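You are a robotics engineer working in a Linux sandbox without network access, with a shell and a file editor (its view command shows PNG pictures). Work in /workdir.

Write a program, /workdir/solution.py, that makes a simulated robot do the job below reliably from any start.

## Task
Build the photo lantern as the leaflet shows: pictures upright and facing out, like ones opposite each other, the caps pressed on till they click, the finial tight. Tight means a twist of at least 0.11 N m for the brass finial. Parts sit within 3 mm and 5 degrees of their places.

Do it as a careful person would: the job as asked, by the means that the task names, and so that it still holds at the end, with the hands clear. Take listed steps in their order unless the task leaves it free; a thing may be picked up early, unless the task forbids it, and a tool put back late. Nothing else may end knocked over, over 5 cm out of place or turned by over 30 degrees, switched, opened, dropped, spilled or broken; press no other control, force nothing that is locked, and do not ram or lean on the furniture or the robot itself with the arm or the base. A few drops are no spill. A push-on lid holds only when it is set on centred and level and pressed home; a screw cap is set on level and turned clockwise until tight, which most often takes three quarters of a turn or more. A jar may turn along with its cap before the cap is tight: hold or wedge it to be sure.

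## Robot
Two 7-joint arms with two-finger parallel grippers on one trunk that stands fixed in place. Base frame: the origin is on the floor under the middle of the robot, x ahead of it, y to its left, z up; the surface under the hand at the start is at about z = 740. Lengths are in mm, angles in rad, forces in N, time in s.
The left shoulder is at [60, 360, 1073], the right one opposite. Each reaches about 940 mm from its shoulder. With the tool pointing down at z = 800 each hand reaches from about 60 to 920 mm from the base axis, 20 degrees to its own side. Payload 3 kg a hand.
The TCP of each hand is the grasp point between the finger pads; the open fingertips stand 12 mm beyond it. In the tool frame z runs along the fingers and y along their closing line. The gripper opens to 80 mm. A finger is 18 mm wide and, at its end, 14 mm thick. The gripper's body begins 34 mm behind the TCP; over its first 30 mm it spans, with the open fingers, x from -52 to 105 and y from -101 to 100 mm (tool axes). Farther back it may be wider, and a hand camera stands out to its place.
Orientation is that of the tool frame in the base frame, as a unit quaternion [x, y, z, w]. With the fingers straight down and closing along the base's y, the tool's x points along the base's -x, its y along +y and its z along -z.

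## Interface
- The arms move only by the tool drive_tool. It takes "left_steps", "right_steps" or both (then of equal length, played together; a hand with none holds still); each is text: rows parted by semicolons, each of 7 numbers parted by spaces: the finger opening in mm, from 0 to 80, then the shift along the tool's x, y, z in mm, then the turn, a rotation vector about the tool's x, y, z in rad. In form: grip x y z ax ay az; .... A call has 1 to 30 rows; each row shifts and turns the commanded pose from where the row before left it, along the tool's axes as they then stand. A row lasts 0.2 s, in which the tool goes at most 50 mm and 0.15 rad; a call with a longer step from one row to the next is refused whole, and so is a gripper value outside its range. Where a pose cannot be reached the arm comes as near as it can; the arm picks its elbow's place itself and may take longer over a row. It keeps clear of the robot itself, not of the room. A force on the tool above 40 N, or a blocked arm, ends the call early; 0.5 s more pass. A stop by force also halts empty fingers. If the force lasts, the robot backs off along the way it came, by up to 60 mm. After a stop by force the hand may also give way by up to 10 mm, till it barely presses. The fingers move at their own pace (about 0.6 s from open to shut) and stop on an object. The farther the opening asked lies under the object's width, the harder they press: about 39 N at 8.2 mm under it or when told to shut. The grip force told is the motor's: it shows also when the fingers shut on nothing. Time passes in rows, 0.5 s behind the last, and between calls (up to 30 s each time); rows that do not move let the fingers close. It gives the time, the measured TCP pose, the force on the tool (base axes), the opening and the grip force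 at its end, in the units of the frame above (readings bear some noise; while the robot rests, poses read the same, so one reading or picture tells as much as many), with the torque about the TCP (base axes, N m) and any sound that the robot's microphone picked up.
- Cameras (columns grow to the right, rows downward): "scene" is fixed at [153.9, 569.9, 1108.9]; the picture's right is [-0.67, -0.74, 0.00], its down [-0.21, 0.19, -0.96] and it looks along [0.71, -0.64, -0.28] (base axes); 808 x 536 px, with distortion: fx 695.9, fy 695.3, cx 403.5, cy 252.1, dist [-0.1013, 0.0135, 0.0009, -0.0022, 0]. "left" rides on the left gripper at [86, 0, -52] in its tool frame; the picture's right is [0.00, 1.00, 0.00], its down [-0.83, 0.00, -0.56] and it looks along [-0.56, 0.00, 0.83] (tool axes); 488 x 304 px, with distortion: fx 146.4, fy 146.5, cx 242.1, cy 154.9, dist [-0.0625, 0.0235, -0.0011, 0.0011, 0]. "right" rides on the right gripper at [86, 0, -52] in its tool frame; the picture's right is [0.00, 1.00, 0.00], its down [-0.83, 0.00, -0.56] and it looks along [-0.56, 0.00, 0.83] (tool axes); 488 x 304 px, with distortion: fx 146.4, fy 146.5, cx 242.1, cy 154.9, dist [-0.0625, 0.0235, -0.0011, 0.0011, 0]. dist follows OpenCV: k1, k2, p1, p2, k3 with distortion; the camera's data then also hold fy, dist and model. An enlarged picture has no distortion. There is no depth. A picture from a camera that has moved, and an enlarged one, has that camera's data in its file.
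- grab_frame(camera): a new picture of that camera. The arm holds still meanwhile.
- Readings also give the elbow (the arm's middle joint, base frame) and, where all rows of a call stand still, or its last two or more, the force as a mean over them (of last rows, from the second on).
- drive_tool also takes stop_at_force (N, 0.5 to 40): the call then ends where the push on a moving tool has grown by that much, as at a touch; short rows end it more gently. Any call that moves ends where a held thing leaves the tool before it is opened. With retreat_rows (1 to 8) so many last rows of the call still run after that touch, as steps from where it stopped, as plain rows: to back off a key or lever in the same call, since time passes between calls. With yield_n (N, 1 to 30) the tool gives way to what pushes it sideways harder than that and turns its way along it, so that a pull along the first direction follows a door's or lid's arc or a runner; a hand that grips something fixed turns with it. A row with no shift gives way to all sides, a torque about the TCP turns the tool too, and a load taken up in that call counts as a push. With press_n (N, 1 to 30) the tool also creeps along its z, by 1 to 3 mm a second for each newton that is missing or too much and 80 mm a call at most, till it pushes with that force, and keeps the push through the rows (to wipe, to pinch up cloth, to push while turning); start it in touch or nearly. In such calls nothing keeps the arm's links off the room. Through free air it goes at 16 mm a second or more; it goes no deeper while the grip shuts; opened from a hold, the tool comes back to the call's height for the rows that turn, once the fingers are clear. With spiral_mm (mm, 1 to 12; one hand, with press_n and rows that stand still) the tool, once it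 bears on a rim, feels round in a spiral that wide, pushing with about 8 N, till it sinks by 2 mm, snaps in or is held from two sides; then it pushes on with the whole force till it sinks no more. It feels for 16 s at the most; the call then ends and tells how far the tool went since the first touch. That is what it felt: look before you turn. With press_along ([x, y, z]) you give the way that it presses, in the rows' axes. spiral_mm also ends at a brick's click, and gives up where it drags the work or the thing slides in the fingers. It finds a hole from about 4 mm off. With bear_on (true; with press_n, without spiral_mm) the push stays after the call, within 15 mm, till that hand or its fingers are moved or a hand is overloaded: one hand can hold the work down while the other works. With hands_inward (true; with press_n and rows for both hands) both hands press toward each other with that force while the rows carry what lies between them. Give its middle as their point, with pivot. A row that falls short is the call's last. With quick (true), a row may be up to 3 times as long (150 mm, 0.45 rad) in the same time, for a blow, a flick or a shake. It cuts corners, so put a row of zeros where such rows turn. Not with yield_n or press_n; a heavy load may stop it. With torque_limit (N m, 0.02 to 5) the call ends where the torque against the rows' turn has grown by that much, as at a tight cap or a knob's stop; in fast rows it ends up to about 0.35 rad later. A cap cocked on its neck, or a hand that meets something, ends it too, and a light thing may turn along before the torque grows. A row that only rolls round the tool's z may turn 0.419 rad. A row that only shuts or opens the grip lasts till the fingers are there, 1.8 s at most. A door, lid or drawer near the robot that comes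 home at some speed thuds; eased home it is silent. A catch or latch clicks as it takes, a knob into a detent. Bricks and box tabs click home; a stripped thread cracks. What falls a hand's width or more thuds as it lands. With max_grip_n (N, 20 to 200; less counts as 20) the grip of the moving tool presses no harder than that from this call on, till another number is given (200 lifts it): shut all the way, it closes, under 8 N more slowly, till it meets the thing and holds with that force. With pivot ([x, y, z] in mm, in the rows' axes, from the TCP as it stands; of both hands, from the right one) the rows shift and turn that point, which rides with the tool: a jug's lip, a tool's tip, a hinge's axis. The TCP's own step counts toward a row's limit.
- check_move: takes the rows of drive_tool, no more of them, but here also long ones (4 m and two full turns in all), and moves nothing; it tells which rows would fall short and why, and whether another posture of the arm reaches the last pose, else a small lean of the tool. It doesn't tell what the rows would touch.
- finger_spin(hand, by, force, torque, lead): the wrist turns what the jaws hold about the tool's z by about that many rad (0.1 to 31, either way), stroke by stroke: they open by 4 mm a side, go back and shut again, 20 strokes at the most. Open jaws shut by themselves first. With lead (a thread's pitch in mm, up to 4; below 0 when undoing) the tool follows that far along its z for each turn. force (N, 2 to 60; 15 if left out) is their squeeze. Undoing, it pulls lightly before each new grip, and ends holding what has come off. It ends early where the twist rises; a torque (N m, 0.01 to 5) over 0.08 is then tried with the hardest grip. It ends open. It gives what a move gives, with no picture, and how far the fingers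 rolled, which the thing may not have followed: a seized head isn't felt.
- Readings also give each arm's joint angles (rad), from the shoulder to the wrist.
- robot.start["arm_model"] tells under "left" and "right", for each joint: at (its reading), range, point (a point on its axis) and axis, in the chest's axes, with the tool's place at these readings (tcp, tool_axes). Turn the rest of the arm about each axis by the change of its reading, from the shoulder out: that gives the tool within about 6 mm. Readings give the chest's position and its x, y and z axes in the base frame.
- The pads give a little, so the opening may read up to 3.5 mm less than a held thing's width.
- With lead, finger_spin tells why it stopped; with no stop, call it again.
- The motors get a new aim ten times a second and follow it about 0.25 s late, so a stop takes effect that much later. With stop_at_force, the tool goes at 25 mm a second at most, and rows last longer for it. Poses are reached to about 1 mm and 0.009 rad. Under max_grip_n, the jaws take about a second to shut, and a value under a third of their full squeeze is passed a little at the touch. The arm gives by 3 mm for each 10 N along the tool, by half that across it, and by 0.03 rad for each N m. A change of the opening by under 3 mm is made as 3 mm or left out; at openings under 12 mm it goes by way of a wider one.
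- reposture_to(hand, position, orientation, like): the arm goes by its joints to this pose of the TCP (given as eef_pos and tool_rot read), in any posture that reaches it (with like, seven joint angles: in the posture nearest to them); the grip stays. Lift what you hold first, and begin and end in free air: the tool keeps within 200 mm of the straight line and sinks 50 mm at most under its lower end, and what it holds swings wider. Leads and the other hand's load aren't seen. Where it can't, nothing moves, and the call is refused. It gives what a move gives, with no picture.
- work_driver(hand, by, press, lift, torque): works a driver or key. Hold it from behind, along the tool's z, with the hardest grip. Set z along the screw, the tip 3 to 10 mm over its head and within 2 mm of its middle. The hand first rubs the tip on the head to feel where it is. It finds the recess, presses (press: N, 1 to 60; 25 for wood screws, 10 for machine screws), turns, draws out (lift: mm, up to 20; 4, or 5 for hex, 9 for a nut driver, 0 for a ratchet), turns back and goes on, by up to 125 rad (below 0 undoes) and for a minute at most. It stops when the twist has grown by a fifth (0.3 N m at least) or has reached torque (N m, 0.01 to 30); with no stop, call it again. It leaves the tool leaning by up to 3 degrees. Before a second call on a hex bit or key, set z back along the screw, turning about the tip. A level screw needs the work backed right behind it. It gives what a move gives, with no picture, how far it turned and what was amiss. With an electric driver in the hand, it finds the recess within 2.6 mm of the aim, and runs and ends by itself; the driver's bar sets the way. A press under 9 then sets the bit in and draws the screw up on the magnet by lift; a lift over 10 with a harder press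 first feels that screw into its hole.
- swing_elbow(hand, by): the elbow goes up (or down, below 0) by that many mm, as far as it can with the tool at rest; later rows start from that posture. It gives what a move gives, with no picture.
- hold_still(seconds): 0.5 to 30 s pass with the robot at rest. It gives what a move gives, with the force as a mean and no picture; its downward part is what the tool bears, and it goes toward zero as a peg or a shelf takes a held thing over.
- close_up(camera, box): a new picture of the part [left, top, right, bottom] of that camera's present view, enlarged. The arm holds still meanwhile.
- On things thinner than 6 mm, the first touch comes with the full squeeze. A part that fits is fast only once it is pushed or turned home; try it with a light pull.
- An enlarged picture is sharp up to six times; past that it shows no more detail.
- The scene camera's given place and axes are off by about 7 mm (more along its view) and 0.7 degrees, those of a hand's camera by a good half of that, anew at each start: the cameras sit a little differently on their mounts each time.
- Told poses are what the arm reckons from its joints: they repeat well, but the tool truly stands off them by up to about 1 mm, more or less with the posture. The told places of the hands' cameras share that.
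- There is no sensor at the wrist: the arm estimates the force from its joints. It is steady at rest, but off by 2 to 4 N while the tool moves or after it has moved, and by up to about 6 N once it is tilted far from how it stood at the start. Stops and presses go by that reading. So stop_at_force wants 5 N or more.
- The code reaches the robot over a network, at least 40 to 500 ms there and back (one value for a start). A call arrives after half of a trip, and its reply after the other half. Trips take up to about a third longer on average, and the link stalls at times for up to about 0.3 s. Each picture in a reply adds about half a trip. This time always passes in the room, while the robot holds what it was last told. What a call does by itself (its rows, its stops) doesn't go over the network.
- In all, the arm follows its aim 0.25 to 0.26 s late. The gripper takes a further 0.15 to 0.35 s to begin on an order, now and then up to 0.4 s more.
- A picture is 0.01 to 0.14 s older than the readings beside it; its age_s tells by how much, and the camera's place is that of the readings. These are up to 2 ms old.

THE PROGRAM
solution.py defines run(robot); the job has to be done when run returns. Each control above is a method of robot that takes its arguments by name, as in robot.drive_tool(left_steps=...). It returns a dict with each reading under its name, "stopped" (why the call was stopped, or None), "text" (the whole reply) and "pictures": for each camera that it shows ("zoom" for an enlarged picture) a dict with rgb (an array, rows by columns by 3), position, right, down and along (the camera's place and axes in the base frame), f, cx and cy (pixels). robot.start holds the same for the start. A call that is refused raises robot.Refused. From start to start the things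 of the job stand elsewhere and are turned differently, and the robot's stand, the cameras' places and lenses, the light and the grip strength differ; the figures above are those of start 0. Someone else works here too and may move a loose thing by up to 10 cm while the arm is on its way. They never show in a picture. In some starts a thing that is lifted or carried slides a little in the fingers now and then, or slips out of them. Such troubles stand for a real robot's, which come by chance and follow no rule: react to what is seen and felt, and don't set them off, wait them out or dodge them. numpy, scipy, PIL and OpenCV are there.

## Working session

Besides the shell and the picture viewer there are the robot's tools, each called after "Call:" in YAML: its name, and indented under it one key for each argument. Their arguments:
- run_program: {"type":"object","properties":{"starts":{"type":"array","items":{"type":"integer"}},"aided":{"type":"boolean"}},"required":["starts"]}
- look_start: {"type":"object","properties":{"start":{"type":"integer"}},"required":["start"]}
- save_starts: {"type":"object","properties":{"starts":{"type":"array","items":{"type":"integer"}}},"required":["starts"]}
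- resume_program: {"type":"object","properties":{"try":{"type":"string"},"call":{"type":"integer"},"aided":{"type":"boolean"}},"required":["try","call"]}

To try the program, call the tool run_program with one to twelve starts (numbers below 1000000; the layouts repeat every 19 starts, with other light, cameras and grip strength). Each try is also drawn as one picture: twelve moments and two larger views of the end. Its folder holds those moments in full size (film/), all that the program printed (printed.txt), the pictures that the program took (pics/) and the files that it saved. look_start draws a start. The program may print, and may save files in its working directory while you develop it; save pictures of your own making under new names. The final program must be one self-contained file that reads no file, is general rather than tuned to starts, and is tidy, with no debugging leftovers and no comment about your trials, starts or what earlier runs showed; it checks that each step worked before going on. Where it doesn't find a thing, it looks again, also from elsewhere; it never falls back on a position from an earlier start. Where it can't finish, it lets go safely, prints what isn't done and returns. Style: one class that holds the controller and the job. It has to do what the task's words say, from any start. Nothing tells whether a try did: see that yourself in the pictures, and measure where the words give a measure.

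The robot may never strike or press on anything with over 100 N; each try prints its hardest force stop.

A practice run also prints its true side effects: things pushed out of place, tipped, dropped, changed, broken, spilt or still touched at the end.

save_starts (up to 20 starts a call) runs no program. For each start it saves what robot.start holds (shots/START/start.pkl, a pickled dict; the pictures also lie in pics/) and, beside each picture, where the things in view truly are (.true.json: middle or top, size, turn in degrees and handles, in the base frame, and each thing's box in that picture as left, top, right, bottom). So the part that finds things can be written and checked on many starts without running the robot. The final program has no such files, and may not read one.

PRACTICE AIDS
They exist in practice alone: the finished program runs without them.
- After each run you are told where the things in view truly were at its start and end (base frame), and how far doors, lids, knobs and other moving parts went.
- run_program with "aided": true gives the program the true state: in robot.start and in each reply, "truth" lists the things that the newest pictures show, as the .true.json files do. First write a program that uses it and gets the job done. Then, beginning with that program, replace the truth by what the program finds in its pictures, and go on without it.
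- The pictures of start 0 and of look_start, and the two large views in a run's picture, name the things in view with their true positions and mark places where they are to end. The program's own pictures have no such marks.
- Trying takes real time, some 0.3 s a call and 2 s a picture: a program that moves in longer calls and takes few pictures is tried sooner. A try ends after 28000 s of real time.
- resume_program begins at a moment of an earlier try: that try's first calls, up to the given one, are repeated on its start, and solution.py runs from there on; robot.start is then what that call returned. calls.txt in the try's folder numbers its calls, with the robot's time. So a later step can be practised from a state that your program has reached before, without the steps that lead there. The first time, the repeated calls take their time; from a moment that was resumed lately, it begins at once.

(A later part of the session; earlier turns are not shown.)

```bash
cd /workdir/dev; cat p1_geo.py p2_shapes.py
```

```text
"""Builds the photo lantern of the leaflet with two arms and three cameras."""
import contextlib
import functools
import itertools
import math
from types import SimpleNamespace as Record

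import cv2
import numpy as np
from scipy import ndimage
from scipy.optimize import linear_sum_assignment
from scipy.spatial import KDTree
from scipy.spatial.distance import cdist
from scipy.spatial.transform import Rotation

UP = np.array([0.0, 0.0, 1.0])
DEG = math.pi / 180


# ---------------------------------------------------------------- poses

def pose(at=(0, 0, 0), turn=(0, 0, 0)):
    """4x4 pose from a place and a rotation vector."""
    T = np.eye(4)
    T[:3, :3] = cv2.Rodrigues(np.array(turn, float))[0]
    T[:3, 3] = at
    return T


def upright(x, y, z, yaw=0.0):
    return pose((x, y, z), (0, 0, yaw))


def inv(T):
    U = np.eye(4)
    U[:3, :3] = T[:3, :3].T
    U[:3, 3] = -T[:3, :3].T @ T[:3, 3]
    return U


def place(T, points):
    return np.asarray(points, float) @ T[:3, :3].T + T[:3, 3]


def raised(T, height):
    return pose((0, 0, height)) @ T


def turn_of(T):
    return Rotation.from_matrix(T[:3, :3]).as_rotvec()


def yaw_of(T):
    return math.atan2(T[1, 0], T[0, 0])


def lean_of(T):
    return math.acos(min(1.0, max(-1.0, T[2, 2])))


def heading_of(T):
    """Which way a pose's z axis leans."""
    return math.atan2(T[1, 2], T[0, 2])


def gap(A, B):
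    """Distance and angle between two poses."""
    D = inv(A) @ B
    return float(np.linalg.norm(D[:3, 3])), float(np.linalg.norm(turn_of(D)))


def wrap(angle, period=2 * math.pi):
    return (angle + period / 2) % period - period / 2


def unit(v):
    v = np.asarray(v, float)
    return v / np.maximum(np.linalg.norm(v, axis=-1, keepdims=True), 1e-9)


def tool_pose(at, yaw=0.0, tilt=0.0):
    """Fingers down, the camera looking along the heading yaw; tilt swings the fingers ahead."""
    return upright(*at, yaw) @ pose(turn=(0, math.pi - tilt, 0))


# ---------------------------------------------------------------- solids and their edges

DARK, PALE, WARM, PLAIN = (-1, 0, 0), (1, 0, 0), (0, 1, 0), (0, 0, 0)


def loft(profile, tone, square=False, at=(0, 0), depth=None, solid=True, rims=None, sides=None):
    """A round or square body from its (z, half width) profile, with the edges a camera sees.

    rims and sides pick the profile's corners and stretches that show as edges (all by default).
    """
    part = Record(planes=[], cones=[], lines=[], rings=[], walls=[], tone=np.array(tone, np.float32))
    x, y = at

    def corners(z, r):
        return [(x + a * r, y + b * (depth or r), z) for a, b in ((1, 1), (-1, 1), (-1, -1), (1, -1))]

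    for i, (z, r) in enumerate(profile):
        if rims is None or i in rims:
            if square:
                c = corners(z, r)
                part.lines += zip(c, c[1:] + c[:1])
            else:
                part.rings.append((x, y, z, r))
    for i, ((z0, r0), (z1, r1)) in enumerate(zip(profile, profile[1:])):
        if z1 <= z0:
            continue
        if sides is None or i in sides:
            if square:
                part.lines += zip(corners(z0, r0), corners(z1, r1))
            else:
                part.walls.append((x, y, z0, r0, z1, r1))
        if solid:
            k = (r1 - r0) / (z1 - z0)
            r = r0 - k * z0
            ky, ry = (0, depth) if depth else (k, r)
            part.planes.append([(0, 0, -1, -z0), (0, 0, 1, z1), (1, 0, -k, r + x), (-1, 0, -k, r - x),
                                (0, 1, -ky, ry + y), (0, -1, -ky, ry - y)])
            part.cones.append((x, y, 1e3, 0) if square else (x, y, r, k))
    return part


def block(x, y, z, tone=PLAIN, edges=False):
    """A box given by its three spans."""
    shown = None if edges else ()
    return loft([(h, (x[1] - x[0]) / 2) for h in z], tone, True, (sum(x) / 2, sum(y) / 2),
                (y[1] - y[0]) / 2, rims=shown, sides=shown)


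def merge(*parts):
    """One part, of the first one's tone."""
    whole = loft([], parts[0].tone)
    for key in ("planes", "cones", "lines", "rings", "walls"):
        setattr(whole, key, [item for part in parts for item in getattr(part, key)])
    return whole


def blocked(parts, eye, points, margin=0.0, reach=1.0):
    """Whether the rays from eye through points meet the parts before reach (1: at the point)."""
    planes = np.array([p for part in parts for p in part.planes], float).reshape(-1, 6, 4)
    cones = np.array([c for part in parts for c in part.cones], float).reshape(-1, 4)
    ray = points - eye
    room = planes[..., 3] - margin - planes[..., :3] @ eye
    rate = (ray @ planes[..., :3].reshape(-1, 3).T).reshape(len(ray), -1, 6)
    t = room / np.where(np.abs(rate) < 1e-9, 1e-9, rate)
    enter = np.maximum(np.where(rate <= -1e-9, t, 0).max(axis=2), 0)
    leave = np.minimum(np.where(rate > -1e-9, t, reach).min(axis=2), reach)
    off = eye[:2] - cones[:, :2]
    radius = cones[:, 2] - margin + cones[:, 3] * eye[2]
    grow = ray[:, 2:] * cones[:, 3]
    a = (ray[:, :2] ** 2).sum(axis=1)[:, None] - grow ** 2
    b = ray[:, :2] @ off.T - grow * radius
    c = (off ** 2).sum(axis=1) - radius ** 2
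    middle = np.clip(-b / np.where(np.abs(a) < 1e-9, 1e-9, a), enter, np.maximum(enter, leave))
    least = np.min([(a * s + 2 * b) * s + c for s in (enter, middle, leave)], axis=0)
    return ((enter < leave) & (least < 0)).any(axis=1)


def edge_points(part, eye, step):
    """Points and directions along a part's edges and along its round walls' outlines."""
    lines = list(part.lines)
    for x, y, z0, r0, z1, r1 in part.walls:
        away = math.hypot(eye[0] - x, eye[1] - y)
        ratio = (r0 + (r1 - r0) * (eye[2] - z0) / (z1 - z0)) / max(away, 1e-6)
        if abs(ratio) < 1:
            for sign in (1, -1):
                a = math.atan2(eye[1] - y, eye[0] - x) + sign * math.acos(ratio)
                lines.append([(x + r * math.cos(a), y + r * math.sin(a), z) for z, r in ((z0, r0), (z1, r1))])
    points, ways = [np.zeros((0, 3))], [np.zeros((0, 3))]
    for a, b in np.array(lines, float).reshape(-1, 2, 3):
        n = max(1, int(np.linalg.norm(b - a) / step))
        points.append(a + np.outer((np.arange(n) + 0.5) / n, b - a))
        ways.append(np.tile(unit(b - a), (n, 1)))
    for x, y, z, r in part.rings:
        a = np.linspace(0, 2 * math.pi, max(12, int(2 * math.pi * r / step)), endpoint=False)
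        points.append(np.c_[x + r * np.cos(a), y + r * np.sin(a), np.full(len(a), z)])
        ways.append(np.c_[-np.sin(a), np.cos(a), np.zeros(len(a))])
    return np.vstack(points), np.vstack(ways)


def outline(shape, eye, step):
    """A shape's edge points seen from eye, their directions, and the colour step expected across each."""
    found = []
    for part in shape:
        points, ways = edge_points(part, eye, step)
        sight = unit(points - eye)
        across = np.cross(sight, ways)
        keep = np.linalg.norm(across, axis=1) > 0.25
        keep &= ~blocked(shape, eye, points - 0.4 * sight, 0.12) if keep.any() else keep
        points, ways, across = points[keep], ways[keep], unit(across[keep])
        if not len(points):
            continue
        side = np.zeros(len(points))
        keep = np.ones(len(points), bool)
        if part.planes:
            plus, minus, far_plus, far_minus = (blocked([part], eye, points + d * across, reach=9.0)
                                                for d in (0.15, -0.15, 1.2, -1.2))
            side = plus * 1.0 - minus
            keep = (side != 0) | (far_plus & far_minus)
        found.append((points[keep], ways[keep], side[keep, None] * part.tone))
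    if not found:
        return np.zeros((0, 3)), np.zeros((0, 3)), np.zeros((0, 3))
    return tuple(np.vstack(column) for column in zip(*found))


# ---------------------------------------------------------------- the kit and the hands (mm)

ROD = 45.0
CORNERS = [(ROD, ROD), (ROD, -ROD), (-ROD, ROD), (-ROD, -ROD)]
DECK, POCKET_FLOOR, ROD_TOP = 24.0, 20.0, 128.0
POST_TOP = POCKET_FLOOR + 92
FRAME_TOP = POST_TOP + 8
NECK_TOP = FRAME_TOP + 38
CAP_TOP, GROOVE = 15.2, 14.0

SHAPES = {
    "base": [merge(loft([(2, 64), (DECK, 64)], WARM, True, rims=[1]),
                   *[loft([(DECK, 9.75)], WARM, True, at) for at in CORNERS]),
             merge(loft([(DECK, 23.9), (31.3, 23.9)], DARK), loft([(31.3, 19.75)], DARK)),
             *[loft([(DECK, 2.5), (ROD_TOP - 1.5, 2.5), (ROD_TOP, 1.5)], PLAIN, at=at, rims=[2], sides=[0])
               for at in CORNERS]],
    "light": [loft([(1.5, 18.9), (22.4, 18.55)], PALE, rims=[1]), loft([(1.5, 18.7)], PLAIN),
              loft([(22.5, 2), (28.5, 3.7), (39.5, 0.6)], PLAIN, rims=[], sides=[1])],
    "tube": [merge(loft([(0, 28), (70, 28)], PALE), loft([(70, 24.9)], PALE))],
    "post": [loft([(0, 8.3), (3, 9.1), (89, 9.1), (92, 8.3)], DARK, True, rims=[0, 3])],
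    "pane": [block((-1.2, 1.2), (-39.4, 39.4), (0, 86), edges=True)],
    "frame": [merge(*[block(x, y, (0, 8), WARM) for wide, bar in [((-58, 58), (33, 58)), ((-58, 58), (-58, -33))]
                      for x, y in ((wide, bar), (bar, wide))],
                    loft([(0, 58), (8, 58)], WARM, True, solid=False), loft([(8, 33), (0, 33)], WARM, True),
                    *[loft([(8, 3.05)], WARM, at=at) for at in CORNERS])],
    "cap": [loft([(0, 7.4), (12.2, 7.4), (CAP_TOP, 4)], PLAIN)],
    "roof": [merge(loft([(0, 30.5), (2, 32), (7, 32), (7, 36.5), (10.2, 36.5), (30, 11)], DARK, True,
                        rims=[0, 3, 4], sides=[3, 4]),
                   loft([(30, 10.8), (45.2, 10.8)], DARK, rims=[1])),
             loft([(45.2, 2.9), (53.2, 2.9)], PLAIN, rims=[])],
    "finial": [loft([(0, 12), (10.2, 12), (10.2, 9.3), (13.3, 4), (19.2, 7.3), (26.3, 3.7)], PLAIN,
                    rims=[0, 1, 5], sides=[0, 4])],
    "rack": [block((-64.5, 64.5), (-108, 108), (-8, 0), WARM, True),
             *[block(sorted((x + 1.6 * s, x + 12 * s)), (-108, 108), (0, GROOVE), edges=True)
               for x in (-45, 45) for s in (1, -1)]],
    "board": [block((-28, 28), (-28, 28), (-12, 0)), loft([(0, 2.5), (20, 2.5)], PLAIN)],
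    "leaflet": [block((0, 2), (-225, 225), (0, 300))],
}
SHAPES["dog"] = SHAPES["hills"] = SHAPES["pane"]
LEAFLET_LEAN = 0.45

CAMERA_MOUNT = pose((86, 0, -52))
CAMERA_MOUNT[:3, :3] = Rotation.from_matrix([[0, -0.8268, -0.5625], [1, 0, 0], [0, -0.5625, 0.8268]]).as_matrix()
FINGER_TIP = 11.5


def hand_boxes(opening):
    """The hand in the tool frame as boxes of x, y and z spans; the first four are the fingers."""
    w = opening / 2
    fingers = [((-x, x), sorted((s * (w + near), s * (w + far))), z) for s in (1, -1)
               for x, near, far, z in ((9, 0, 14.5, (-6, FINGER_TIP)), (10.5, 7, 26, (-34, -6)))]
    return np.array(fingers + [((-21, 21), (-102, 102), (-60, -34)), ((-31, 31), (-102, 102), (-105, -60)),
                               ((-53, -25), (-30, 30), (-97, -52)), ((25, 80), (-6, 6), (-105, -66)),
                               ((72, 108), (-15, 15), (-90, -46)), ((-48, 48), (-48, 48), (-260, -105))], float)


def finger_depth(tilt):
    """How far the fingers reach below the TCP at a tilt in degrees."""
    return FINGER_TIP * math.cos(tilt * DEG) + 9 * abs(math.sin(tilt * DEG))


def hand_corners(opening):
    return np.array([corner for box in hand_boxes(opening) for corner in itertools.product(*box)])


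def hand_shape(opening, own_view):
    """What of a hand can hide things from its own camera, or from another one."""
    return [block(*box) for box in hand_boxes(opening)[:4 if own_view else None]]


def finger_marks(opening):
    """The two faces of each dark finger pad that a hand's camera sees, with their clear edges."""
    parts = []
    for s in (1, -1):
        def at(x, y, z):
            return x, s * (opening / 2 + y), z
        front = block((8.75, 8.8), sorted((s * opening / 2, s * (opening / 2 + 9.45))), (-6.3, 9.2), DARK)
        front.lines = [(at(8.8, 9.45, -4.5), at(8.8, 9.45, 8)), (at(8.8, 2, 9.2), at(8.8, 8, 9.2))]
        back = block((-8.1, 8.8), sorted((s * opening / 2, s * (opening / 2 + 8.1))), (-6.3, -6.25), DARK)
        back.lines = [(at(7, 8.1, -6.3), at(-7, 8.1, -6.3)), (at(-8.1, 1.5, -6.3), at(-8.1, 7, -6.3))]
        parts += [front, back]
    return parts


def skin(shape):
    """Points all over a shape's surface, for clearance checks."""
    points = [edge_points(part, np.array([0.0, 0.0, 1e4]), 4.0)[0] for part in shape]
    for part in shape:
        for planes, (x, y, r, k) in zip(np.array(part.planes, float), part.cones):
            z0, z1 = -planes[0, 3], planes[1, 3]
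            step = 4.0 if z1 - z0 < 150 else 12.0
            for z in np.linspace(z0, z1, 2 + int((z1 - z0) / step)):
                if r < 1e3:
                    layers = [loft([(z, r + k * z)], PLAIN, at=(x, y))]
                else:
                    halves = planes[[2, 4], 3] - (x, y) - planes[[2, 4], 2] * z
                    insets = np.arange(0, max(halves.min() - 8, 1) if z == z1 else 1, 12)
                    layers = [loft([(z, halves[0] - inset)], PLAIN, True, (x, y), halves[1] - inset) for inset in insets]
                points += [edge_points(layer, None, step + 2)[0] for layer in layers]
    return np.vstack(points)


SKINS = {kind: skin(shape) for kind, shape in SHAPES.items()}
MIDDLES = {kind: (points.min(axis=0) + points.max(axis=0)) / 2 for kind, points in SKINS.items()}


def resting(kind, lean):
    """The pose of a thing that rests at this lean, with its middle over the origin."""
    T = pose(turn=(0, lean * DEG, 0))
    return pose((*-place(T, MIDDLES[kind])[:2], -place(T, SKINS[kind])[:, 2].min(initial=0))) @ T


def box_distance(boxes, points, way):
    """Least distance from boxes to points that pass by them along a way; below zero inside one."""
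    spans, points = boxes.transpose(1, 2, 0)[..., None].astype(np.float32), points.T.astype(np.float32)
    ahead = np.maximum(spans[2] - points[2], 0)
    outside = [np.abs(at + ahead * float(rate) - (low + high) / 2) - (high - low) / 2
               for at, rate, (low, high) in zip(points, way / way[2], spans)]
    worst = float(functools.reduce(np.maximum, outside).min(initial=math.inf))
    return worst if worst < 0 else math.sqrt(sum(np.maximum(d, 0) ** 2 for d in outside).min(initial=math.inf))
```

```bash
cd /workdir/dev; cat p3_fit.py p4_find.py
```

```text
# ---------------------------------------------------------------- fitting shapes to pictures

def make_view(picture, camera, tool_at=None):
    """An undistorted picture with its camera's told pose and its light, warmth and green channels."""
    told, tool = pose(picture["position"]), None
    told[:3, :3] = Rotation.from_matrix(np.array([picture[k] for k in ("right", "down", "along")]).T).as_matrix()
    if tool_at is not None:
        tool = told @ inv(CAMERA_MOUNT)
        tool[:3, 3] = tool_at
        told = tool @ CAMERA_MOUNT
    rgb = picture["rgb"].astype(np.float32)
    mix = np.array([[1 / 3, 1 / 3, 1 / 3], [0.5, 0, -0.5], [-0.25, 0.5, -0.25]], np.float32)
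    return Record(camera=camera, told=told, T=told, tool=tool, f=picture["f"], rgb=rgb,
                  centre=np.array([picture["cx"], picture["cy"]]), size=np.array(rgb.shape[1::-1]),
                  channels=cv2.GaussianBlur(rgb @ mix.T, (0, 0), 0.8))


def project(view, points):
    """Pixels and depths of points in the base frame."""
    local = place(inv(view.T), points)
    depth = local[..., 2]
    return view.centre + view.f * local[..., :2] / np.maximum(depth, 1.0)[..., None], depth


def sample(image, pixels):
    pixels = pixels.astype(np.float32)
    return cv2.remap(image, pixels[..., 0], pixels[..., 1], cv2.INTER_LINEAR, borderMode=cv2.BORDER_REPLICATE)


def sighting(view, shape, T, moves, others=()):
    """A shape expected at T in a view. moves: (unknown's name, its frame, sign); others may hide it."""
    return Record(view=view, shape=shape, T=T, moves=list(moves), others=list(others))


def moved(s, values):
    T = s.T
    for name, frame, sign in s.moves:
        step = pose(values[name][:3], values[name][3:])
        T = frame @ (step if sign > 0 else inv(step)) @ inv(frame) @ T
    return pose(T[:3, 3], turn_of(T))


def scan_edges(s, values, radius):
    """How strong an edge the picture shows at each pixel across the shape's expected edges."""
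    view, T = s.view, moved(s, values)
    eye = view.T[:3, 3]
    scale = view.f / max(np.linalg.norm(T[:3, 3] - eye), 60.0)
    local, ways, tone = outline(s.shape, place(inv(T), eye), max(0.7, 7 / scale))
    points = place(T, local)
    pixels, depth = project(view, points)
    keep = (depth > 20) & (pixels > 4).all(axis=1) & (pixels < view.size - 5).all(axis=1)
    for shape, U in s.others:
        if keep.any():
            back = inv(U)
            ends = points[keep] - 2.5 * unit(points[keep] - eye)
            keep[keep] = ~blocked(shape, place(back, eye), place(back, ends), -0.3)
    if keep.sum() < 3:
        return None
    local, points, pixels, depth, tone = local[keep], points[keep], pixels[keep], depth[keep], tone[keep]
    along = unit(project(view, points + 0.1 * ways[keep] @ T[:3, :3].T)[0] - pixels)
    normal = np.c_[-along[:, 1], along[:, 0]]
    reach = np.maximum(radius * view.f / depth, 2.0)
    half = int(min(reach.max(), 120)) + 3
    offsets = np.arange(-half, half + 1)
    line = pixels[:, None] + offsets[None, :, None] * normal[:, None]
    profile = np.mean([sample(view.channels, line + d * along[:, None]) for d in (-2.5, -1.2, 0, 1.2, 2.5)], axis=0)
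    slope = np.gradient(profile, axis=1)
    signed = np.maximum((slope * tone[:, None]).sum(axis=2), 0)
    strength = np.where(tone.any(axis=1)[:, None], signed, np.linalg.norm(slope, axis=2))
    return Record(sighting=s, local=local, pixels=pixels, normal=normal, reach=reach, offsets=offsets,
                  strength=strength, scale=view.f / depth, outer=tone.any(axis=1))


def edge_slopes(scan, values, columns):
    """The edges' present offsets in pixels, and how these change with each unknown."""
    s = scan.sighting
    points = place(moved(s, values), scan.local)
    pixels, depth = project(s.view, points)
    ray = (pixels - s.view.centre) / s.view.f
    push = np.c_[scan.normal, -(scan.normal * ray).sum(axis=1)] @ s.view.T[:3, :3].T * (s.view.f / depth)[:, None]
    J = np.zeros((len(points), 6 * len(columns)))
    for name, frame, sign in s.moves:
        k = 6 * columns.index(name)
        J[:, k:k + 3] += sign * push @ frame[:3, :3]
        J[:, k + 3:k + 6] += sign * np.cross(points - frame[:3, 3], push) @ frame[:3, :3]
    return ((pixels - scan.pixels) * scan.normal).sum(axis=1), J


def pick_edges(scan):
    """For each edge point the offset of the likeliest edge in the picture, and how clear that is."""
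    g, rows = scan.strength, np.arange(len(scan.strength))
    peak = (g >= np.roll(g, 1, axis=1)) & (g > np.roll(g, -1, axis=1))
    nearness = scan.offsets / scan.reach[:, None]
    merit = np.where(peak & (np.abs(nearness) <= 1), g / (g + 12) * np.exp(-0.7 * nearness ** 2), 0)
    merit[:, [0, -1]] = 0
    k = np.clip(merit.argmax(axis=1), 1, g.shape[1] - 2)
    before, best, after = g[rows, k - 1], g[rows, k], g[rows, k + 1]
    offset = scan.offsets[k] + np.clip(0.5 * (after - before) / np.maximum(2 * best - before - after, 1e-6), -1, 1)
    return offset, np.where(merit.max(axis=1) > 0, best ** 2 / (best ** 2 + 3.0 ** 2), 0)


def vote(sightings, values, name, spans, radius):
    """Set one unknown to the point of a grid (spans: axis -> (half width, step)) with most edge support."""
    columns = list(values)
    axes = [np.arange(-int(w / d), int(w / d) + 1) * d for w, d in spans.values()]
    grid = np.array(list(itertools.product(*axes)), np.float32)
    support = np.zeros(len(grid))
    for s in sightings:
        scan = scan_edges(s, values, radius)
        if scan is None:
            continue
        J = edge_slopes(scan, values, columns)[1][:, [6 * columns.index(name) + axis for axis in spans]]
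        blur = 0.4 * np.abs(J * [d for _, d in spans.values()]).max(axis=1).mean()
        clear = ndimage.maximum_filter1d(scan.strength / (scan.strength + 8), 1 + 2 * int(blur), axis=1)
        clear = ndimage.gaussian_filter1d(clear, max(blur, 0.7), axis=1)
        some = np.arange(0, len(J), 1 + len(J) // 400)
        k = np.clip(np.rint(grid @ J[some].T).astype(int) - scan.offsets[0], 0, len(scan.offsets) - 1)
        support += clear[some, k].sum(axis=1) * len(J) / len(some)
    values[name][list(spans)] += grid[support.argmax()]


def refine(sightings, values, spreads, radii, slack=0.4):
    """Robust least squares of the unknowns (six numbers each, with these prior spreads) on the edges.

    Leaves in each sighting how many edge points it has and what share of them lie within slack mm of an edge.
    """
    columns = [name for name in values if any(name == move[0] for s in sightings for move in s.moves)]
    spread = np.maximum(np.concatenate([spreads[name] for name in columns]), 1e-7)
    x = np.concatenate([values[name] for name in columns])
    H = np.eye(len(x))
    for radius in radii:
        scans = [scan for scan in (scan_edges(s, values, radius) for s in sightings) if scan is not None]
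        picks = [pick_edges(scan) for scan in scans]
        for s in sightings:
            s.count, s.share = 0, 0.0
        for tolerance in (0.5, 0.3, 0.2):
            H, g = np.eye(len(x)), -x / spread
            for scan, (offset, clarity) in zip(scans, picks):
                now, J = edge_slopes(scan, values, columns)
                miss = offset - now
                weight = clarity / (1 + (miss / np.maximum(tolerance * scan.reach, 0.6)) ** 2) / 2.0 ** 2
                J = J * spread
                H += J.T @ (J * weight[:, None])
                g += J.T @ (miss * weight)
                good = (np.abs(miss) < np.maximum(slack * scan.scale, 1.0)) & (clarity > 0.3)
                counted = scan.outer if scan.outer.sum() >= 10 else np.ones(len(good), bool)
                scan.sighting.count, scan.sighting.share = int(counted.sum()), float(good[counted].mean())
            x = x + np.linalg.solve(H, g) * spread
            values.update({name: x[6 * i:6 * i + 6].copy() for i, name in enumerate(columns)})
    doubt = np.sqrt(np.diag(np.linalg.inv(H))) * spread
    return {name: doubt[6 * i:6 * i + 6] for i, name in enumerate(columns)}


def support_of(sightings, blind=0.0, unseen=0):
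    """The share of the expected edges, and so many more, that the pictures bear out; blind if next to none shows."""
    total = sum(s.count for s in sightings)
    return sum(s.count * s.share for s in sightings) / (total + unseen) if total >= 12 else blind


# ---------------------------------------------------------------- finding things by their colours

WORK_X, WORK_Y, CELL = (530.0, 1060.0), (-470.0, 470.0), 2.0


def circle(r, z, n=8):
    return [(r * math.cos(a), r * math.sin(a), z) for a in np.arange(n) * 2 * math.pi / n]


def square(r, z, along=(-0.8, 0.0, 0.8)):
    return [p for a in along for p in ((r, a * r, z), (-r, a * r, z), (a * r, r, z), (a * r, -r, z))]


def sheet(ys, zs, lean=0.0):
    return [(z * math.sin(lean), y, z * math.cos(lean)) for y in ys for z in zs]


# For each kind: the height of its foot over the table, the turns to try, and where colours are (+) or are not (-).
LOOKS = {
    "base": (0, np.arange(-45, 45, 6), [("wood", 1, square(58, 24) + square(32, 24, [0])), ("dark", 0.5, circle(22, 28)),
                                       ("wood", -0.7, square(72, 24))]),
    "frame": (8, np.arange(-45, 45, 6), [("wood", 1, square(53, 8) + square(38, 8)), ("wood", -0.6, square(66, 8)),
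                                        ("wood", -0.8, square(20, 8))]),
    "roof": (0, np.arange(-45, 45, 6), [("dark", 1, square(31, 12) + square(18, 24)), ("dark", -0.9, square(44, 8))]),
    "post": (12, [0], [("dark", 1, [p for z in (8, 28, 48, 68, 88) for p in circle(4, z, 4)]),
                       ("dark", -0.5, [p for z in (16, 48, 80) for p in circle(20, z)]),
                       ("dark", -0.3, [(0, 0, 110)]), ("wood", 0.5, circle(14, 0))]),
    "cap": (0, [0], [("brass", 1, circle(3.5, 8)), ("brass", -0.8, circle(15, 8)), ("wood", -0.8, circle(18, 8))]),
    "finial": (0, [0], [("brass", 1, circle(9.5, 4) + circle(3, 20, 4)), ("wood", -0.8, circle(26, 8))]),
    "light": (0, [0], [("pale", 1, circle(15, 22) + circle(9, 22)), ("pale", -0.9, circle(30, 16))]),
    "tube": (0, [0], [("pale", 1, circle(26.5, 70, 16)), ("pale", -0.6, circle(35, 70, 16)), ("wood", -1, circle(18, 40)),
                      ("pale", -0.3, circle(19, 70))]),
    "hills": (8, np.arange(-42, 43, 7), [("sky", 0.5, sheet((-35, 0, 20, 35), (72, 82))),
                                        ("green", 0.5, sheet((-35, -12, 12, 35), (20, 32))),
                                        ("sky", -0.4, sheet((-45, 45), (64, 80)) + sheet((-20, 20), [94])),
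                                        ("green", -0.4, sheet((-45, 45), (20, 32)) + sheet((-20, 20), [8]))]),
    "dog": (8, np.arange(-42, 43, 7), [("pink", 0.7, sheet([-36], (64, 72, 82)) + sheet((-24, -12, 0, 36), [84])),
                                      ("dark", 0.3, sheet((-32, 34), (24, 40))), ("pale", 0.2, sheet((-8, 4), (20, 32))),
                                      ("pink", -0.5, sheet((-45, 45), (64, 80)) + sheet((-20, 20), [94]))]),
    "leaflet": (0, np.arange(-20, 21, 4), [("pale", 1, sheet(range(-200, 201, 25), (5, 12, 40), LEAFLET_LEAN)),
                                          ("pale", -1, sheet(range(-200, 201, 25), [-10], 1.5)),
                                          ("pale", -0.3, sheet((-225, 225), (12, 40), LEAFLET_LEAN))]),
}

# For what may have fallen: its colour, and the leans at which it comes to rest on the bare table.
RESTS = {"light": ("pale", (0, 90, 138)), "tube": ("pale", (0, 90)), "post": ("dark", (0, 90)), "frame": ("wood", (0,)),
         "cap": ("brass", (0, 90, 180)), "roof": ("dark", (0, 126)), "finial": ("brass", (0, 90, 117)),
         "dog": ("print", (5, 45, 90)), "hills": ("print", (5, 45, 90))}
PANE_FACE = sheet((-34, -17, 0, 17, 34), (5, 24, 43, 62, 81))
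PANE_RIM = sheet((-45, 45), (5, 24, 43, 62, 81)) + sheet((-34, -17, 0, 17, 34), (-5, 91))


def fallen_look(kind, lean):
    """The like of a LOOKS entry for a thing that rests on the table at this lean."""
    if not lean:
        return 0, *LOOKS[kind][1:]
    colour, points = RESTS[kind][0], place(resting(kind, lean), SKINS[kind])
    low, high, middle = points.min(axis=0) - 10, points.max(axis=0) + 10, points.mean(axis=0)
    inside = middle + 0.75 * (points[::len(points) // 30] - middle)
    outside = [(x, y, middle[2]) for x in (low[0], 0, high[0]) for y in (low[1], 0, high[1]) if x or y]
    return 0, np.arange(0, 360, 15), [(colour, 1, inside), (colour, -0.7, outside), ("wood", -0.5 * (colour == "brass"), outside)]


def colours(rgb):
    """How much each pixel is of each colour, from its values as multiples of the table's own."""
    r, g, b = np.moveaxis(rgb, 2, 0)
    light, whole = rgb.mean(axis=2), rgb.sum(axis=2) + 0.3
    warmth, greenness = (r - b) / whole, (g - (r + b) / 2) / whole

    def above(value, low, high):
        return np.clip((value - low) / (high - low), 0, 1).astype(np.float32)

    maps = dict(wood=above(warmth, 0.10, 0.18) * above(greenness, -0.06, -0.03) * above((r - g) / whole, 0.0, 0.03),
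                brass=above((g - b) / whole, 0.11, 0.18) * above((r - g) / whole, 0.0, 0.03),
                dark=above(-light, -0.72, -0.55) * above(-np.abs(warmth), -0.2, -0.12),
                pale=above(light, 1.15, 1.4) * above(-np.abs(warmth), -0.16, -0.1),
                green=above(greenness, 0.05, 0.1) * above((g - r) / whole, 0.0, 0.04),
                sky=above(-warmth, 0.03, 0.08) * above(light, 0.7, 0.9),
                pink=above((r - g) / whole, 0.04, 0.08) * above(-(g - b) / whole, -0.06, -0.03))
    return dict(maps, print=np.max([maps[name] for name in ("pale", "green", "sky", "pink")], axis=0))


def unmasked(view, things):
    """Where a hand's view shows neither the fingers nor these things."""
    free = np.ones(view.rgb.shape[:2], np.float32)
    fingers = [place(view.tool, list(itertools.product(*box))) for box in hand_boxes(view.opening)[:4]]
    for points in fingers + [place(thing.T, SKINS[thing.kind]) for thing in things]:
        pixels, depth = project(view, points)
        if (depth > 10).any():
            cv2.fillConvexPoly(free, cv2.convexHull(pixels[depth > 10].astype(np.int32)), 0.0)
    return free


def colour_plan(views, table, masked):
    """Views from one place, laid on the table's plane and told apart by colour, without the masked things."""
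    origin, size = np.array([WORK_X[0] - 80, WORK_Y[0] - 180]), (650, 400)
    y, x = np.meshgrid(np.arange(size[0]) * CELL + origin[1], np.arange(size[1]) * CELL + origin[0])
    ground = np.stack([x, y, np.full_like(x, table)], axis=-1)
    total, weight = np.zeros(x.shape + (3,)), np.zeros(x.shape)
    for view in views:
        pixels, depth = project(view, ground)
        inside = (depth > 20) & (pixels > 1).all(axis=2) & (pixels < view.size - 2).all(axis=2)
        share = inside * sample(unmasked(view, masked), pixels) * view.f ** 2
        total += share[..., None] * sample(cv2.GaussianBlur(view.rgb, (0, 0), 0.7), pixels)
        weight += share
    seen = weight > 1
    rgb = total / np.maximum(weight, 1)[..., None]
    top = seen & (x > 570) & (x < 920) & (np.abs(y) < 400)
    top = rgb[top if top.sum() > 500 else seen] + 1
    light = top.mean(axis=1, keepdims=True)
    grey = np.median(top / light, axis=0) * np.median(light)
    maps = {name: share * seen for name, share in dict(colours(rgb / grey), seen=np.ones_like(x, np.float32)).items()}
    return Record(views=views, eye=views[0].T[:3, 3], table=table, origin=origin, grey=grey, maps=maps)


def propose(plans, kind, count, look=None):
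    """The likeliest places of a kind of thing in some colour plans, as (score, pose); near views count most."""
    foot, turns, probes = look or LOOKS[kind]
    pad = 120
    nx, ny = (int((span[1] - span[0]) / CELL) for span in (WORK_X, WORK_Y))
    corner = np.array([WORK_X[0], WORK_Y[0]])
    cells = corner + CELL * np.moveaxis(np.indices((nx + 2 * pad, ny + 2 * pad)) - pad, 0, 2)
    nearness = [((((cells - plan.eye[:2]) / 300) ** 2).sum(axis=2) + 1).astype(np.float32) ** -1.5 for plan in plans]

    def lifted(plan, colour, z):
        k = (plan.eye[2] - plan.table) / max(plan.eye[2] - plan.table - z, 20.0)
        shift = (plan.eye[:2] + k * (corner - pad * CELL - plan.eye[:2]) - plan.origin) / CELL
        return cv2.warpAffine(plan.maps[colour], np.array([[k, 0, shift[1]], [0, k, shift[0]]]),
                              cells.shape[1::-1], flags=cv2.INTER_LINEAR | cv2.WARP_INVERSE_MAP)

    @functools.lru_cache(64)
    def level(colour, z):
        shown, seen = (sum(w * lifted(plan, c, z) for plan, w in zip(plans, nearness)) for c in (colour, "seen"))
        return shown / (seen + 1e-4)

    best, best_turn = np.full((nx, ny), -9.0, np.float32), np.zeros((nx, ny))
    for turn in np.array(turns) * DEG:
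        score = np.zeros((nx, ny), np.float32)
        for colour, weight, points in probes:
            for x, y, z in place(upright(0, 0, foot, turn), points):
                i, j = pad + round(x / CELL), pad + round(y / CELL)
                score += weight / len(points) * level(colour, 2 * round(z / 2))[i:i + nx, j:j + ny]
        best_turn[score > best] = turn
        best = np.maximum(best, score)
    best = cv2.GaussianBlur(best, (0, 0), 0.8)
    found = []
    while len(found) < count and best.max() > 0.2:
        i, j = np.unravel_index(best.argmax(), best.shape)
        found.append((float(best[i, j]), upright(*cells[pad + i, pad + j], plans[0].table + foot, best_turn[i, j])))
        cv2.circle(best, (int(j), int(i)), int(max(np.abs(SKINS[kind][:, :2]).max() * 0.8, 20) / CELL), -9.0, -1)
    return found


def probe(view, turns, places, probes):
    """The score of colour probes in a view with colour maps, for each of many turns and places."""
    score = 0
    for colour, weight, points in probes:
        pixels = project(view, np.array(points) @ turns.transpose(0, 2, 1) + places[:, None])[0]
        score += weight * sample(view.maps[colour], pixels).mean(axis=1)
    return score


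def search_pane(kind, views, at, table):
    """The rough pose of a pane that lies any way round near a place: a random search that narrows on its colours."""
    luck, middle = np.random.default_rng(0), MIDDLES[kind]
    probes = [("print", 1, PANE_FACE), ("print", -1, PANE_RIM), ("dark", 0.6 * (kind == "dog"), PANE_FACE)]
    turns = Rotation.from_quat(luck.normal(size=(20000, 4))).as_matrix()
    middles = luck.uniform((*(at[:2] - 50), table), (*(at[:2] + 50), table + 70), (len(turns), 3))
    for spread in 0.65 ** np.arange(8):
        middles[:, 2] = np.maximum(middles[:, 2], table + np.abs(turns[:, 2]) @ SKINS[kind].std(axis=0))
        best = np.argsort(-sum(probe(view, turns, middles - turns @ middle, probes) for view in views))[:200]
        found = pose(middles[best[0]], Rotation.from_matrix(turns[best[0]]).as_rotvec()) @ pose(-middle)
        best = np.repeat(best, 25)
        turns = turns[best] @ Rotation.from_rotvec(luck.normal(0, 0.2 * spread, (len(best), 3))).as_matrix()
        middles = middles[best] + luck.normal(0, 7 * spread, (len(best), 3))
    return found


def spun(kind, T, turn):
    """The pose, turned about the thing's middle."""
    return T @ pose(MIDDLES[kind], turn) @ pose(-MIDDLES[kind])


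def tell_pane(guess, T, views):
    """Of both kinds and a pane's four like poses, what the views show; among equals, the nearest to a guess."""
    def merit(option):
        kind, U = option
        sides = [LOOKS[kind][2] if place(inv(U), view.T[:3, 3])[0] < 0 else [("pale", 1, PANE_FACE)] for view in views]
        score = sum(probe(view, U[None, :3, :3], U[None, :3, 3], side)[0] for view, side in zip(views, sides))
        return score - 0.04 * gap(U, guess.T)[1] + 0.2 * (kind == guess.kind)

    return max(((kind, spun(kind, T, math.pi * axis)) for kind in ("dog", "hills") for axis in np.eye(4, 3)), key=merit)
```

```bash
cd /workdir/dev; cat wrap.py build.py sum.sh around.sh; cat /tmp/x.drops; cat /tmp/ed.py
```

```text
import os;os.environ['OMP_NUM_THREADS']=os.environ['OPENBLAS_NUM_THREADS']='1'
import pickle,time,os,sys,traceback,inspect,importlib.util,glob
spec=importlib.util.spec_from_file_location('job','/workdir/dev/job.py');job=importlib.util.module_from_spec(spec);spec.loader.exec_module(job)
globals().update({k:v for k,v in vars(job).items() if not k.startswith('__') and k!='run'})
np.set_printoptions(precision=2,suppress=True,linewidth=200)
def draw(view,items,name=''):
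    im=view.rgb[:,:,::-1].astype(np.uint8).copy()
    for s,T in items:
        sc=scan_edges(Record(view=view,shape=s.shape,T=T,moves=[],others=s.others),{},.5)
        if sc is None:continue
        for p,t in zip(sc.pixels,sc.outer):cv2.circle(im,tuple(np.rint(p*8).astype(int)),6,(0,255,0) if t else (255,0,255),-1,cv2.LINE_AA,3)
    im=cv2.resize(im,(488,308),interpolation=cv2.INTER_AREA) if im.shape[1]>500 else im
    cv2.putText(im,name,(3,14),0,.5,(0,255,255),1);return im
class Proxy:
    def __init__(s,r,n=0):s._r=r;s.n=n;s.start=r.start;s.Refused=r.Refused;s.f=open('log.txt','a');s.t0=time.time();s.truth=None;s.rec=None
    def record(s,name,k,r):
        if isinstance(s._r,Replay):return
        if s.rec is None:
            p=f'/workdir/rec/{time.time():.0f}_{os.getpid()}.pkl';s.rec=open(p,'wb');open('rec.txt','w').write(p);pickle.dump(dict(s.start),s.rec)
        pickle.dump((s.n,name,k,r),s.rec);s.rec.flush()
    def log(s,*a):print(*a,file=s.f,flush=True)
    def __getattr__(s,name):
        def f(**k):
            r=getattr(s._r,name)(**k);s.n+=1;s.record(name,k,r)
            if r.get('truth'):s.truth=r['truth']
            if name in('close_up','grab_frame'):return r
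            h=k.get('hand') or ('left' if 'left_steps' in k else 'right' if 'right_steps' in k else None)
            who='<'.join(x.function for x in inspect.stack(0)[1:7] if x.function not in('call','drive','go','run','build','f','advance','put_in','main'))
            o={a:b for a,b in k.items() if not a.endswith('_steps') and a not in('hand','press_along')}
            if h and h+'_eef_pos' in r:
                s.log(f"#{s.n} t{r['t']} {h[0]} {who} n{k.get(h+'_steps','').count(';')+1} {o or ''} p{r[h+'_eef_pos']} F{r[h+'_wrist_force']} Mz{r[h+'_ft_torque'][2]} w{r[h+'_width']}/{r[h+'_grip_force']} q{r[h+'_joint angles'][3]:.2f},{r[h+'_joint angles'][6]:.2f}".replace(', ',','),(r['stopped'] or '')[:90],{a[:60]:b for a,b in r.items() if not a.startswith(('left_','right_','chest','left j','right j','stopped')) and a not in('t','text','stopped','pictures','truth')} or '')
                if name!='drive_tool' or (r['stopped'] and 'as was asked' not in r['stopped']) or 'press_n' in k:s.log('    TEXT',' | '.join(l for l in r['text'].split('\n') if not l.startswith(('left_','right_','chest','t:','truth','left joints','right joints'))))
            elif name!='hold_still':s.log(f'#{s.n} {name} {who}',r['text'][:600])
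            return r
        return f
class Dev(job.LanternBuilder):
    nfit=0
    def log(s,*a):s.robot.log(*a)
    def judge(s,sightings,values):
        sup=super().judge(sightings,values);st=[x.function for x in inspect.stack(0)[1:4]]
        if 'find' in st or 'pin_down' in st or 'make_out' in st or 'make_out_pane' in st:return sup
        if 'find_base' in st:s.log(f'  base? {sup:.2f}',moved(sightings[0],values)[:2,3]);return sup
        s.nfit+=1;V={}
        for x in sightings:V.setdefault(id(x.view),[]).append(x)
        ims=[draw(L[0].view,[(x,moved(x,values)) for x in L],f'{s.nfit} {st[0]}<{st[1]} '+' '.join(f'{x.share:.2f}' for x in L)) for L in list(V.values())[:6]]
        os.makedirs('fits',exist_ok=True);cv2.imwrite(f'fits/{s.nfit:04d}.jpg',np.hstack([cv2.resize(i,(488,308)) for i in ims]),[1,88])
        s.log(f'  fit{s.nfit} {st[0]}<{st[1]} {sup:.2f}',' '.join(f'{x.view.camera[0]}{x.share:.2f}/{x.count}' for x in sightings[:15]),' '.join(f'{k}={v*[1,1,1,1e3,1e3,1e3]}' for k,v in values.items() if v.any()))
        return sup
    def take_stock(s,*a,**k):
        r=super().take_stock(*a,**k)
        s.log('STOCK',' '.join(f"{t.kind}({t.T[0,3]:.0f},{t.T[1,3]:.0f},{t.T[2,3]:.0f},{yaw_of(t.T)/DEG:.0f}|{getattr(t,'merit',0):.2f})" for t in s.things if t.kind!='board'));return r
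    def choose(s,kind):
        t0=time.time();p=super().choose(kind)
        if not p:return p
        h=p.hand;T=p.thing.T@p.take
        s.log(f'PLAN {kind} {h.name} cost {p.cost:.1f} from {p.thing.T[:3,3]} seat {p.seat[:3,3]} tilt {math.asin(-p.grip[2,0])/DEG:.0f} spot {p.grip[:3,3]} yaw {s.twist(h,T)[0]/DEG:.0f}>{s.twist(h,p.put)[0]/DEG:.0f} stretch {s.stretch(h,T):.0f} {s.stretch(h,p.put):.0f} lean {math.asin(T[2,1])/DEG:.0f} ({time.time()-t0:.1f}s)');return p
    def make_out_pane(s,*a):return s.make_out(*a)
    def make_out(s,g,views):
        kind,at=g.kind,middle_of(g);t0=time.time();pickle.dump((g,at,views,s.things,s.table,s.greys,s.handled),open(f'look{s.robot.n}.pkl','wb'));t=(super().make_out_pane if kind in PANES else super().make_out)(g,views)
        if t:T,sup=s.locate(t,views,1,.02,lean=.01,slack=.7,unseen=50)
        s.log('MADE OUT',kind,'at',at,'call',s.robot.n,t and f'{t.kind} {middle_of(t)} face {-t.T[:3,0]} lean {lean_of(t.T)/DEG:.0f} head {math.atan2(t.T[1,2],t.T[0,2])/DEG:.0f} sup {sup:.2f} fit{s.nfit}',f'{time.time()-t0:.0f}s');return t
    def plan_move(s,thing):
        if inspect.stack(0)[1].function=='prospect':
            p=super().plan_move(thing);s.log(f'  if {middle_of(thing).round()} base {s.base.T[:2,3].round()}: {p.cost:.0f}');return p
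        if hasattr(s.robot,'start'):pickle.dump({k:v for k,v in vars(s).items() if k not in('robot','state','remedies')},open(f'setup{s.robot.n}.pkl','wb'))
        t0=time.time();p=super().plan_move(thing)
        if p.cost==math.inf:s.log('SETUP none',thing.kind);return p
        h=p.hand;T=thing.T@p.take;P=p.put;tl=lambda T:f'yaw {s.twist(h,T)[0]/DEG:.0f} tilt {math.asin(-T[2,0])/DEG:.0f} at {T[:3,3]} str {s.stretch(h,T):.0f} bend {s.bend(h,T)/DEG:.0f}'
        s.log(f'SETUP {thing.kind} {h.name} cost {p.cost:.1f} {tl(T)} > {tl(P)} lean {lean_of(p.origin)/DEG:.0f} {p.host and p.host.kind} ({time.time()-t0:.0f}s)');return p
    def push(s,thing,hand,tool,shift):
        s.log('SETUP push',thing.kind,f'{hand.name} at {tool[:3,3]} yaw {s.twist(hand,tool)[0]/DEG:.0f} tilt {math.asin(-tool[2,0])/DEG:.0f} by {shift}')
        if hasattr(s.robot,'start'):super().push(thing,hand,tool,shift)
    def note_aim(s,hand,aim):
        T=s.tool(hand);super().note_aim(hand,aim);s.log('    aim',np.round(T[:3,3]-aim[:3,3],1),np.rint(turn_of(T@inv(aim))*1e3),f'{hand.doubt[0,0]**.5:.2f}')
    def off_seat(s,plan,T):
        r=super().off_seat(plan,T);w=inspect.stack(0)[1].function
        if getattr(s,'_l',None)!=r:s.log(f'  off<{w} {r[0]:.2f} {r[1]:.2f} {r[2]*1e3:.1f}')
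        s._l=r;return r
    nset=0;skip=()
    def report(s,text):
        s.log('REPORT',text,'| call',s.robot.n);s.nset+=1
        if s.drops is None or 'Setback' not in text:print(text)
        if s.drops is not None and s.nset>=4 and 'Setback' in text:
            k=next(kind for kind in STEPS if s.lacking(kind));s.skip=(*s.skip,k);s.nset=0;s.log('GIVEUP',k);print('gave up',k)
    def drag(s,t,shift):
        s.log('WAY',t[0].kind,shift)
        if hasattr(s.robot,'start'):super().drag(t,shift)
    def advance(s,kind):
        d={k:v for k,v in vars(s).items() if k not in('robot','remedies')};d['state']={k:v for k,v in s.state.items() if k!='pictures'}
        pickle.dump(d,open(f'state{s.robot.n}.pkl','wb'));s.log(f'==== {kind} call {s.robot.n} real {time.time()-s.robot.t0:.0f} cpu {time.process_time():.0f}')
        super().advance(kind);s.nset=0
    drops=None;until=None
    def drive(s,hand,rows,**o):
        while s.drops and s.drops[0][0] in s.skip:s.drops.pop(0)
        if s.drops and hand.load and hand.load.kind==s.drops[0][0] and hand.plan.host is s.base and [x.function for x in inspect.stack(0)[2:4]]==['travel','line_up']:
            kind,skip,f=s.drops[0]
            if len(rows)<5:pass
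            elif skip:s.drops[0]=(kind,skip-1,f)
            else:
                s.drops.pop(0);k=max(1,int(f*(len(rows)-2)));s.log('DROP',kind,k,'of',len(rows))
                text=';'.join(' '.join(f'{v:.6f}' for v in(0 if i<k-1 else min(80,KIT[kind].width+12),*r)) for i,r in enumerate(rows[:min(k+2,30)]+[STILL]*2)[:30]) if 0 else ';'.join(' '.join(f'{v:.6f}' for v in(0 if i<k-1 else min(80,KIT[kind].width+12),*r)) for i,r in enumerate((rows[:k+1]+[STILL]*2)[:30]))
                s.call('drive_tool',**{hand.name+'_steps':text});s.forget_aim(hand);hand.grip=min(80,KIT[kind].width+12);rows=[STILL]
        return super().drive(hand,rows,**o)
    def lacking(s,kind):
        if kind in s.skip:return 0
        if s.until and STEPS.index(kind)>STEPS.index(s.until):return 0
        return super().lacking(kind)
    resumed=False
    def get_ready(s):
        if s.resumed:s.resumed=False;return
        super().get_ready()
    def back_off(s):
        if not s.resumed:super().back_off()
def upgrade(b):
    if not hasattr(b,'underlays'):b.underlays=[item('frame',t.T) for t in b.loose('frame')]
    b.remedies=[]
def run(robot,resume=None,n=0,fn=None):
    start=int(os.getcwd().split('start')[-1].split('/')[0].split('_')[0]);until=None
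    if isinstance(resume,dict):
        resume,n,until=resume[start];resume=f'{resume}_start{start}'
    if resume:
        b=Dev.__new__(Dev);vars(b).update(pickle.load(open(glob.glob(f'/workdir/runs/{resume}/state{n}.pkl')[0],'rb')));b.robot=Proxy(robot,n);b.resumed=True;upgrade(b);[b.forget_aim(h) for h in b.hands if not hasattr(h,'aim')];[setattr(t,'T',pose(t.T[:3,3],turn_of(t.T))) for t in b.things]
    else:b=Dev(Proxy(robot))
    try:
        if fn and fn.endswith('.drops'):
            c=eval(open(fn).read());c=c.get(start,c.get(0)) if not resume else c['r']
            b.drops,b.until=list(c[0]),c[1];b.build()
        elif fn:
            g=dict(globals());exec(open(fn).read(),g);g['main'](b)
        else:
            if until:b.drops,b.until=[],until
            b.build()
    except Exception:
        b.log(traceback.format_exc());print(traceback.format_exc()[-500:])
    b.log(f'END real {time.time()-b.robot.t0:.0f} cpu {time.process_time():.0f}')

class End(Exception):pass
class Replay:
    replay=True;Refused=KeyError
    def __init__(s,run,n):
        s.f=open(open(glob.glob(f'/workdir/runs/{run}/rec.txt')[0]).read(),'rb');s.start=pickle.load(s.f);s.n=n;s.last=10**9
    def __getattr__(s,name):
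        def f(**k):
            while True:
                try:n,nm,kk,r=pickle.load(s.f)
                except EOFError:raise End()
                if n>s.n:break
            s.n=n
            if nm!=name or n>s.last:raise End(f'{n} {nm} {name}')
            return r
        return f
def replay(run,n,cls=None,last=10**9):
    os.makedirs('/workdir/runs/rep',exist_ok=True);os.system('rm -rf /workdir/runs/rep/*');os.chdir('/workdir/runs/rep');cls=cls or Dev;R=Replay(run,n);R.last=last
    if n:
        b=cls.__new__(cls);vars(b).update(pickle.load(open(glob.glob(f'/workdir/runs/{run}/state{n}.pkl')[0],'rb')));b.robot=Proxy(R,n);b.resumed=True
    else:b=cls(Proxy(R))
    try:b.build()
    except End as e:print('END',e)
    except job.Setback as e:print('Setback',e)
    return b
import sys
src=''.join(open(f'/workdir/dev/{f}.py').read() for f in('p1_geo','p2_shapes','p3_fit','p4_find','p5_job'))
open('/workdir/dev/job.py','w').write(src)
if len(sys.argv)>1 and sys.argv[1]=='final':open('/workdir/solution.py','w').write(src)
else:open('/workdir/solution.py','w').write("import sys; sys.path.insert(0,'/workdir/dev')\nimport wrap\ndef run(robot):\n    wrap.run(robot,%s)\n"%', '.join(sys.argv[1:]))
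#!/bin/bash
# sum.sh RUN [N]
for d in /workdir/runs/$1*; do echo "--- $(basename $d)"; grep -E "^(DROP|MADE OUT|SETUP|REPORT|WAY|END|Traceback|GIVEUP)" $d/log.txt | sed -E 's/([0-9]{3})\.[0-9]* /\1 /g; s/\.[0-9]* *\]/]/g; s/ +/ /g; s/REPORT Setback: //; s/MADE OUT/SAW/; s/ str [0-9]+ bend [0-9]+//g; s/ face \[[^]]*\]//; s/ \([0-9]+s\)//; s/ [0-9]+s$//; s/\| call /#/; s/call /#/' | cut -c1-170 | head -${2:-40}; done
#!/bin/bash
# around.sh RUN PATTERN BEFORE AFTER [COUNT]
grep -v "    aim" $(ls -d /workdir/runs/$1* | head -1)/log.txt | grep -v "base?" | sed -E "s/\{'stops so far[^}]*\}//; s/ Mz[-0-9.]+//; s/the force on the tool changed by as much.*/TOUCH/; s/ +/ /g" | grep -m ${5:-1} -B$3 -A$4 -E "$2" | cut -c1-${W:-200}
{120:([('post',1,.5),('dog',0,.3),('hills',1,.8),('cap',0,.5)],None),
 121:([('tube',0,.6),('dog',1,.6),('hills',0,.5),('finial',0,.6)],None),
 122:([('light',0,.7),('dog',0,.8),('hills',1,.4),('roof',0,.6)],None),
 123:([('post',2,.7),('dog',1,.2),('hills',0,.9),('frame',0,.6)],None),
 124:([('post',0,.4),('dog',0,.55),('hills',1,.65),('cap',2,.85)],None),
 125:([('tube',0,.85),('dog',1,.9),('hills',0,.15),('cap',1,.3)],None),
 126:([('post',3,.9),('dog',0,.7),('hills',1,.95),('roof',0,.4)],None),
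 127:([('post',1,.2),('dog',1,.45),('hills',0,.7),('finial',0,.9)],None),
 0:([],None)}
class Ed:
    def __init__(s,f):s.f='/workdir/dev/'+f;s.s=open(s.f).read()
    def __enter__(s):return s
    def __exit__(s,t,*a):
        if t is None:open(s.f,'w').write(s.s)
    def __call__(s,a,b):
        assert s.s.count(a)==1,(s.s.count(a),a)
        s.s=s.s.replace(a,b)
    def method(s,name,text,indent='    '):
        import re
        m=re.search(rf'^{indent}def {name}\(.*?(?=^{indent}(def |# ---|@)|^\S|\Z)',s.s,re.S|re.M) if indent else re.search(rf'^def {name}\(.*?(?=^[^\s)]|\Z)',s.s,re.S|re.M)
        assert m,name
        old=m.group(0);tail=old[len(old.rstrip('\n')):]
        s.s=s.s[:m.start()]+(text.strip('\n')+tail if text.strip() else '')+s.s[m.end():]
```

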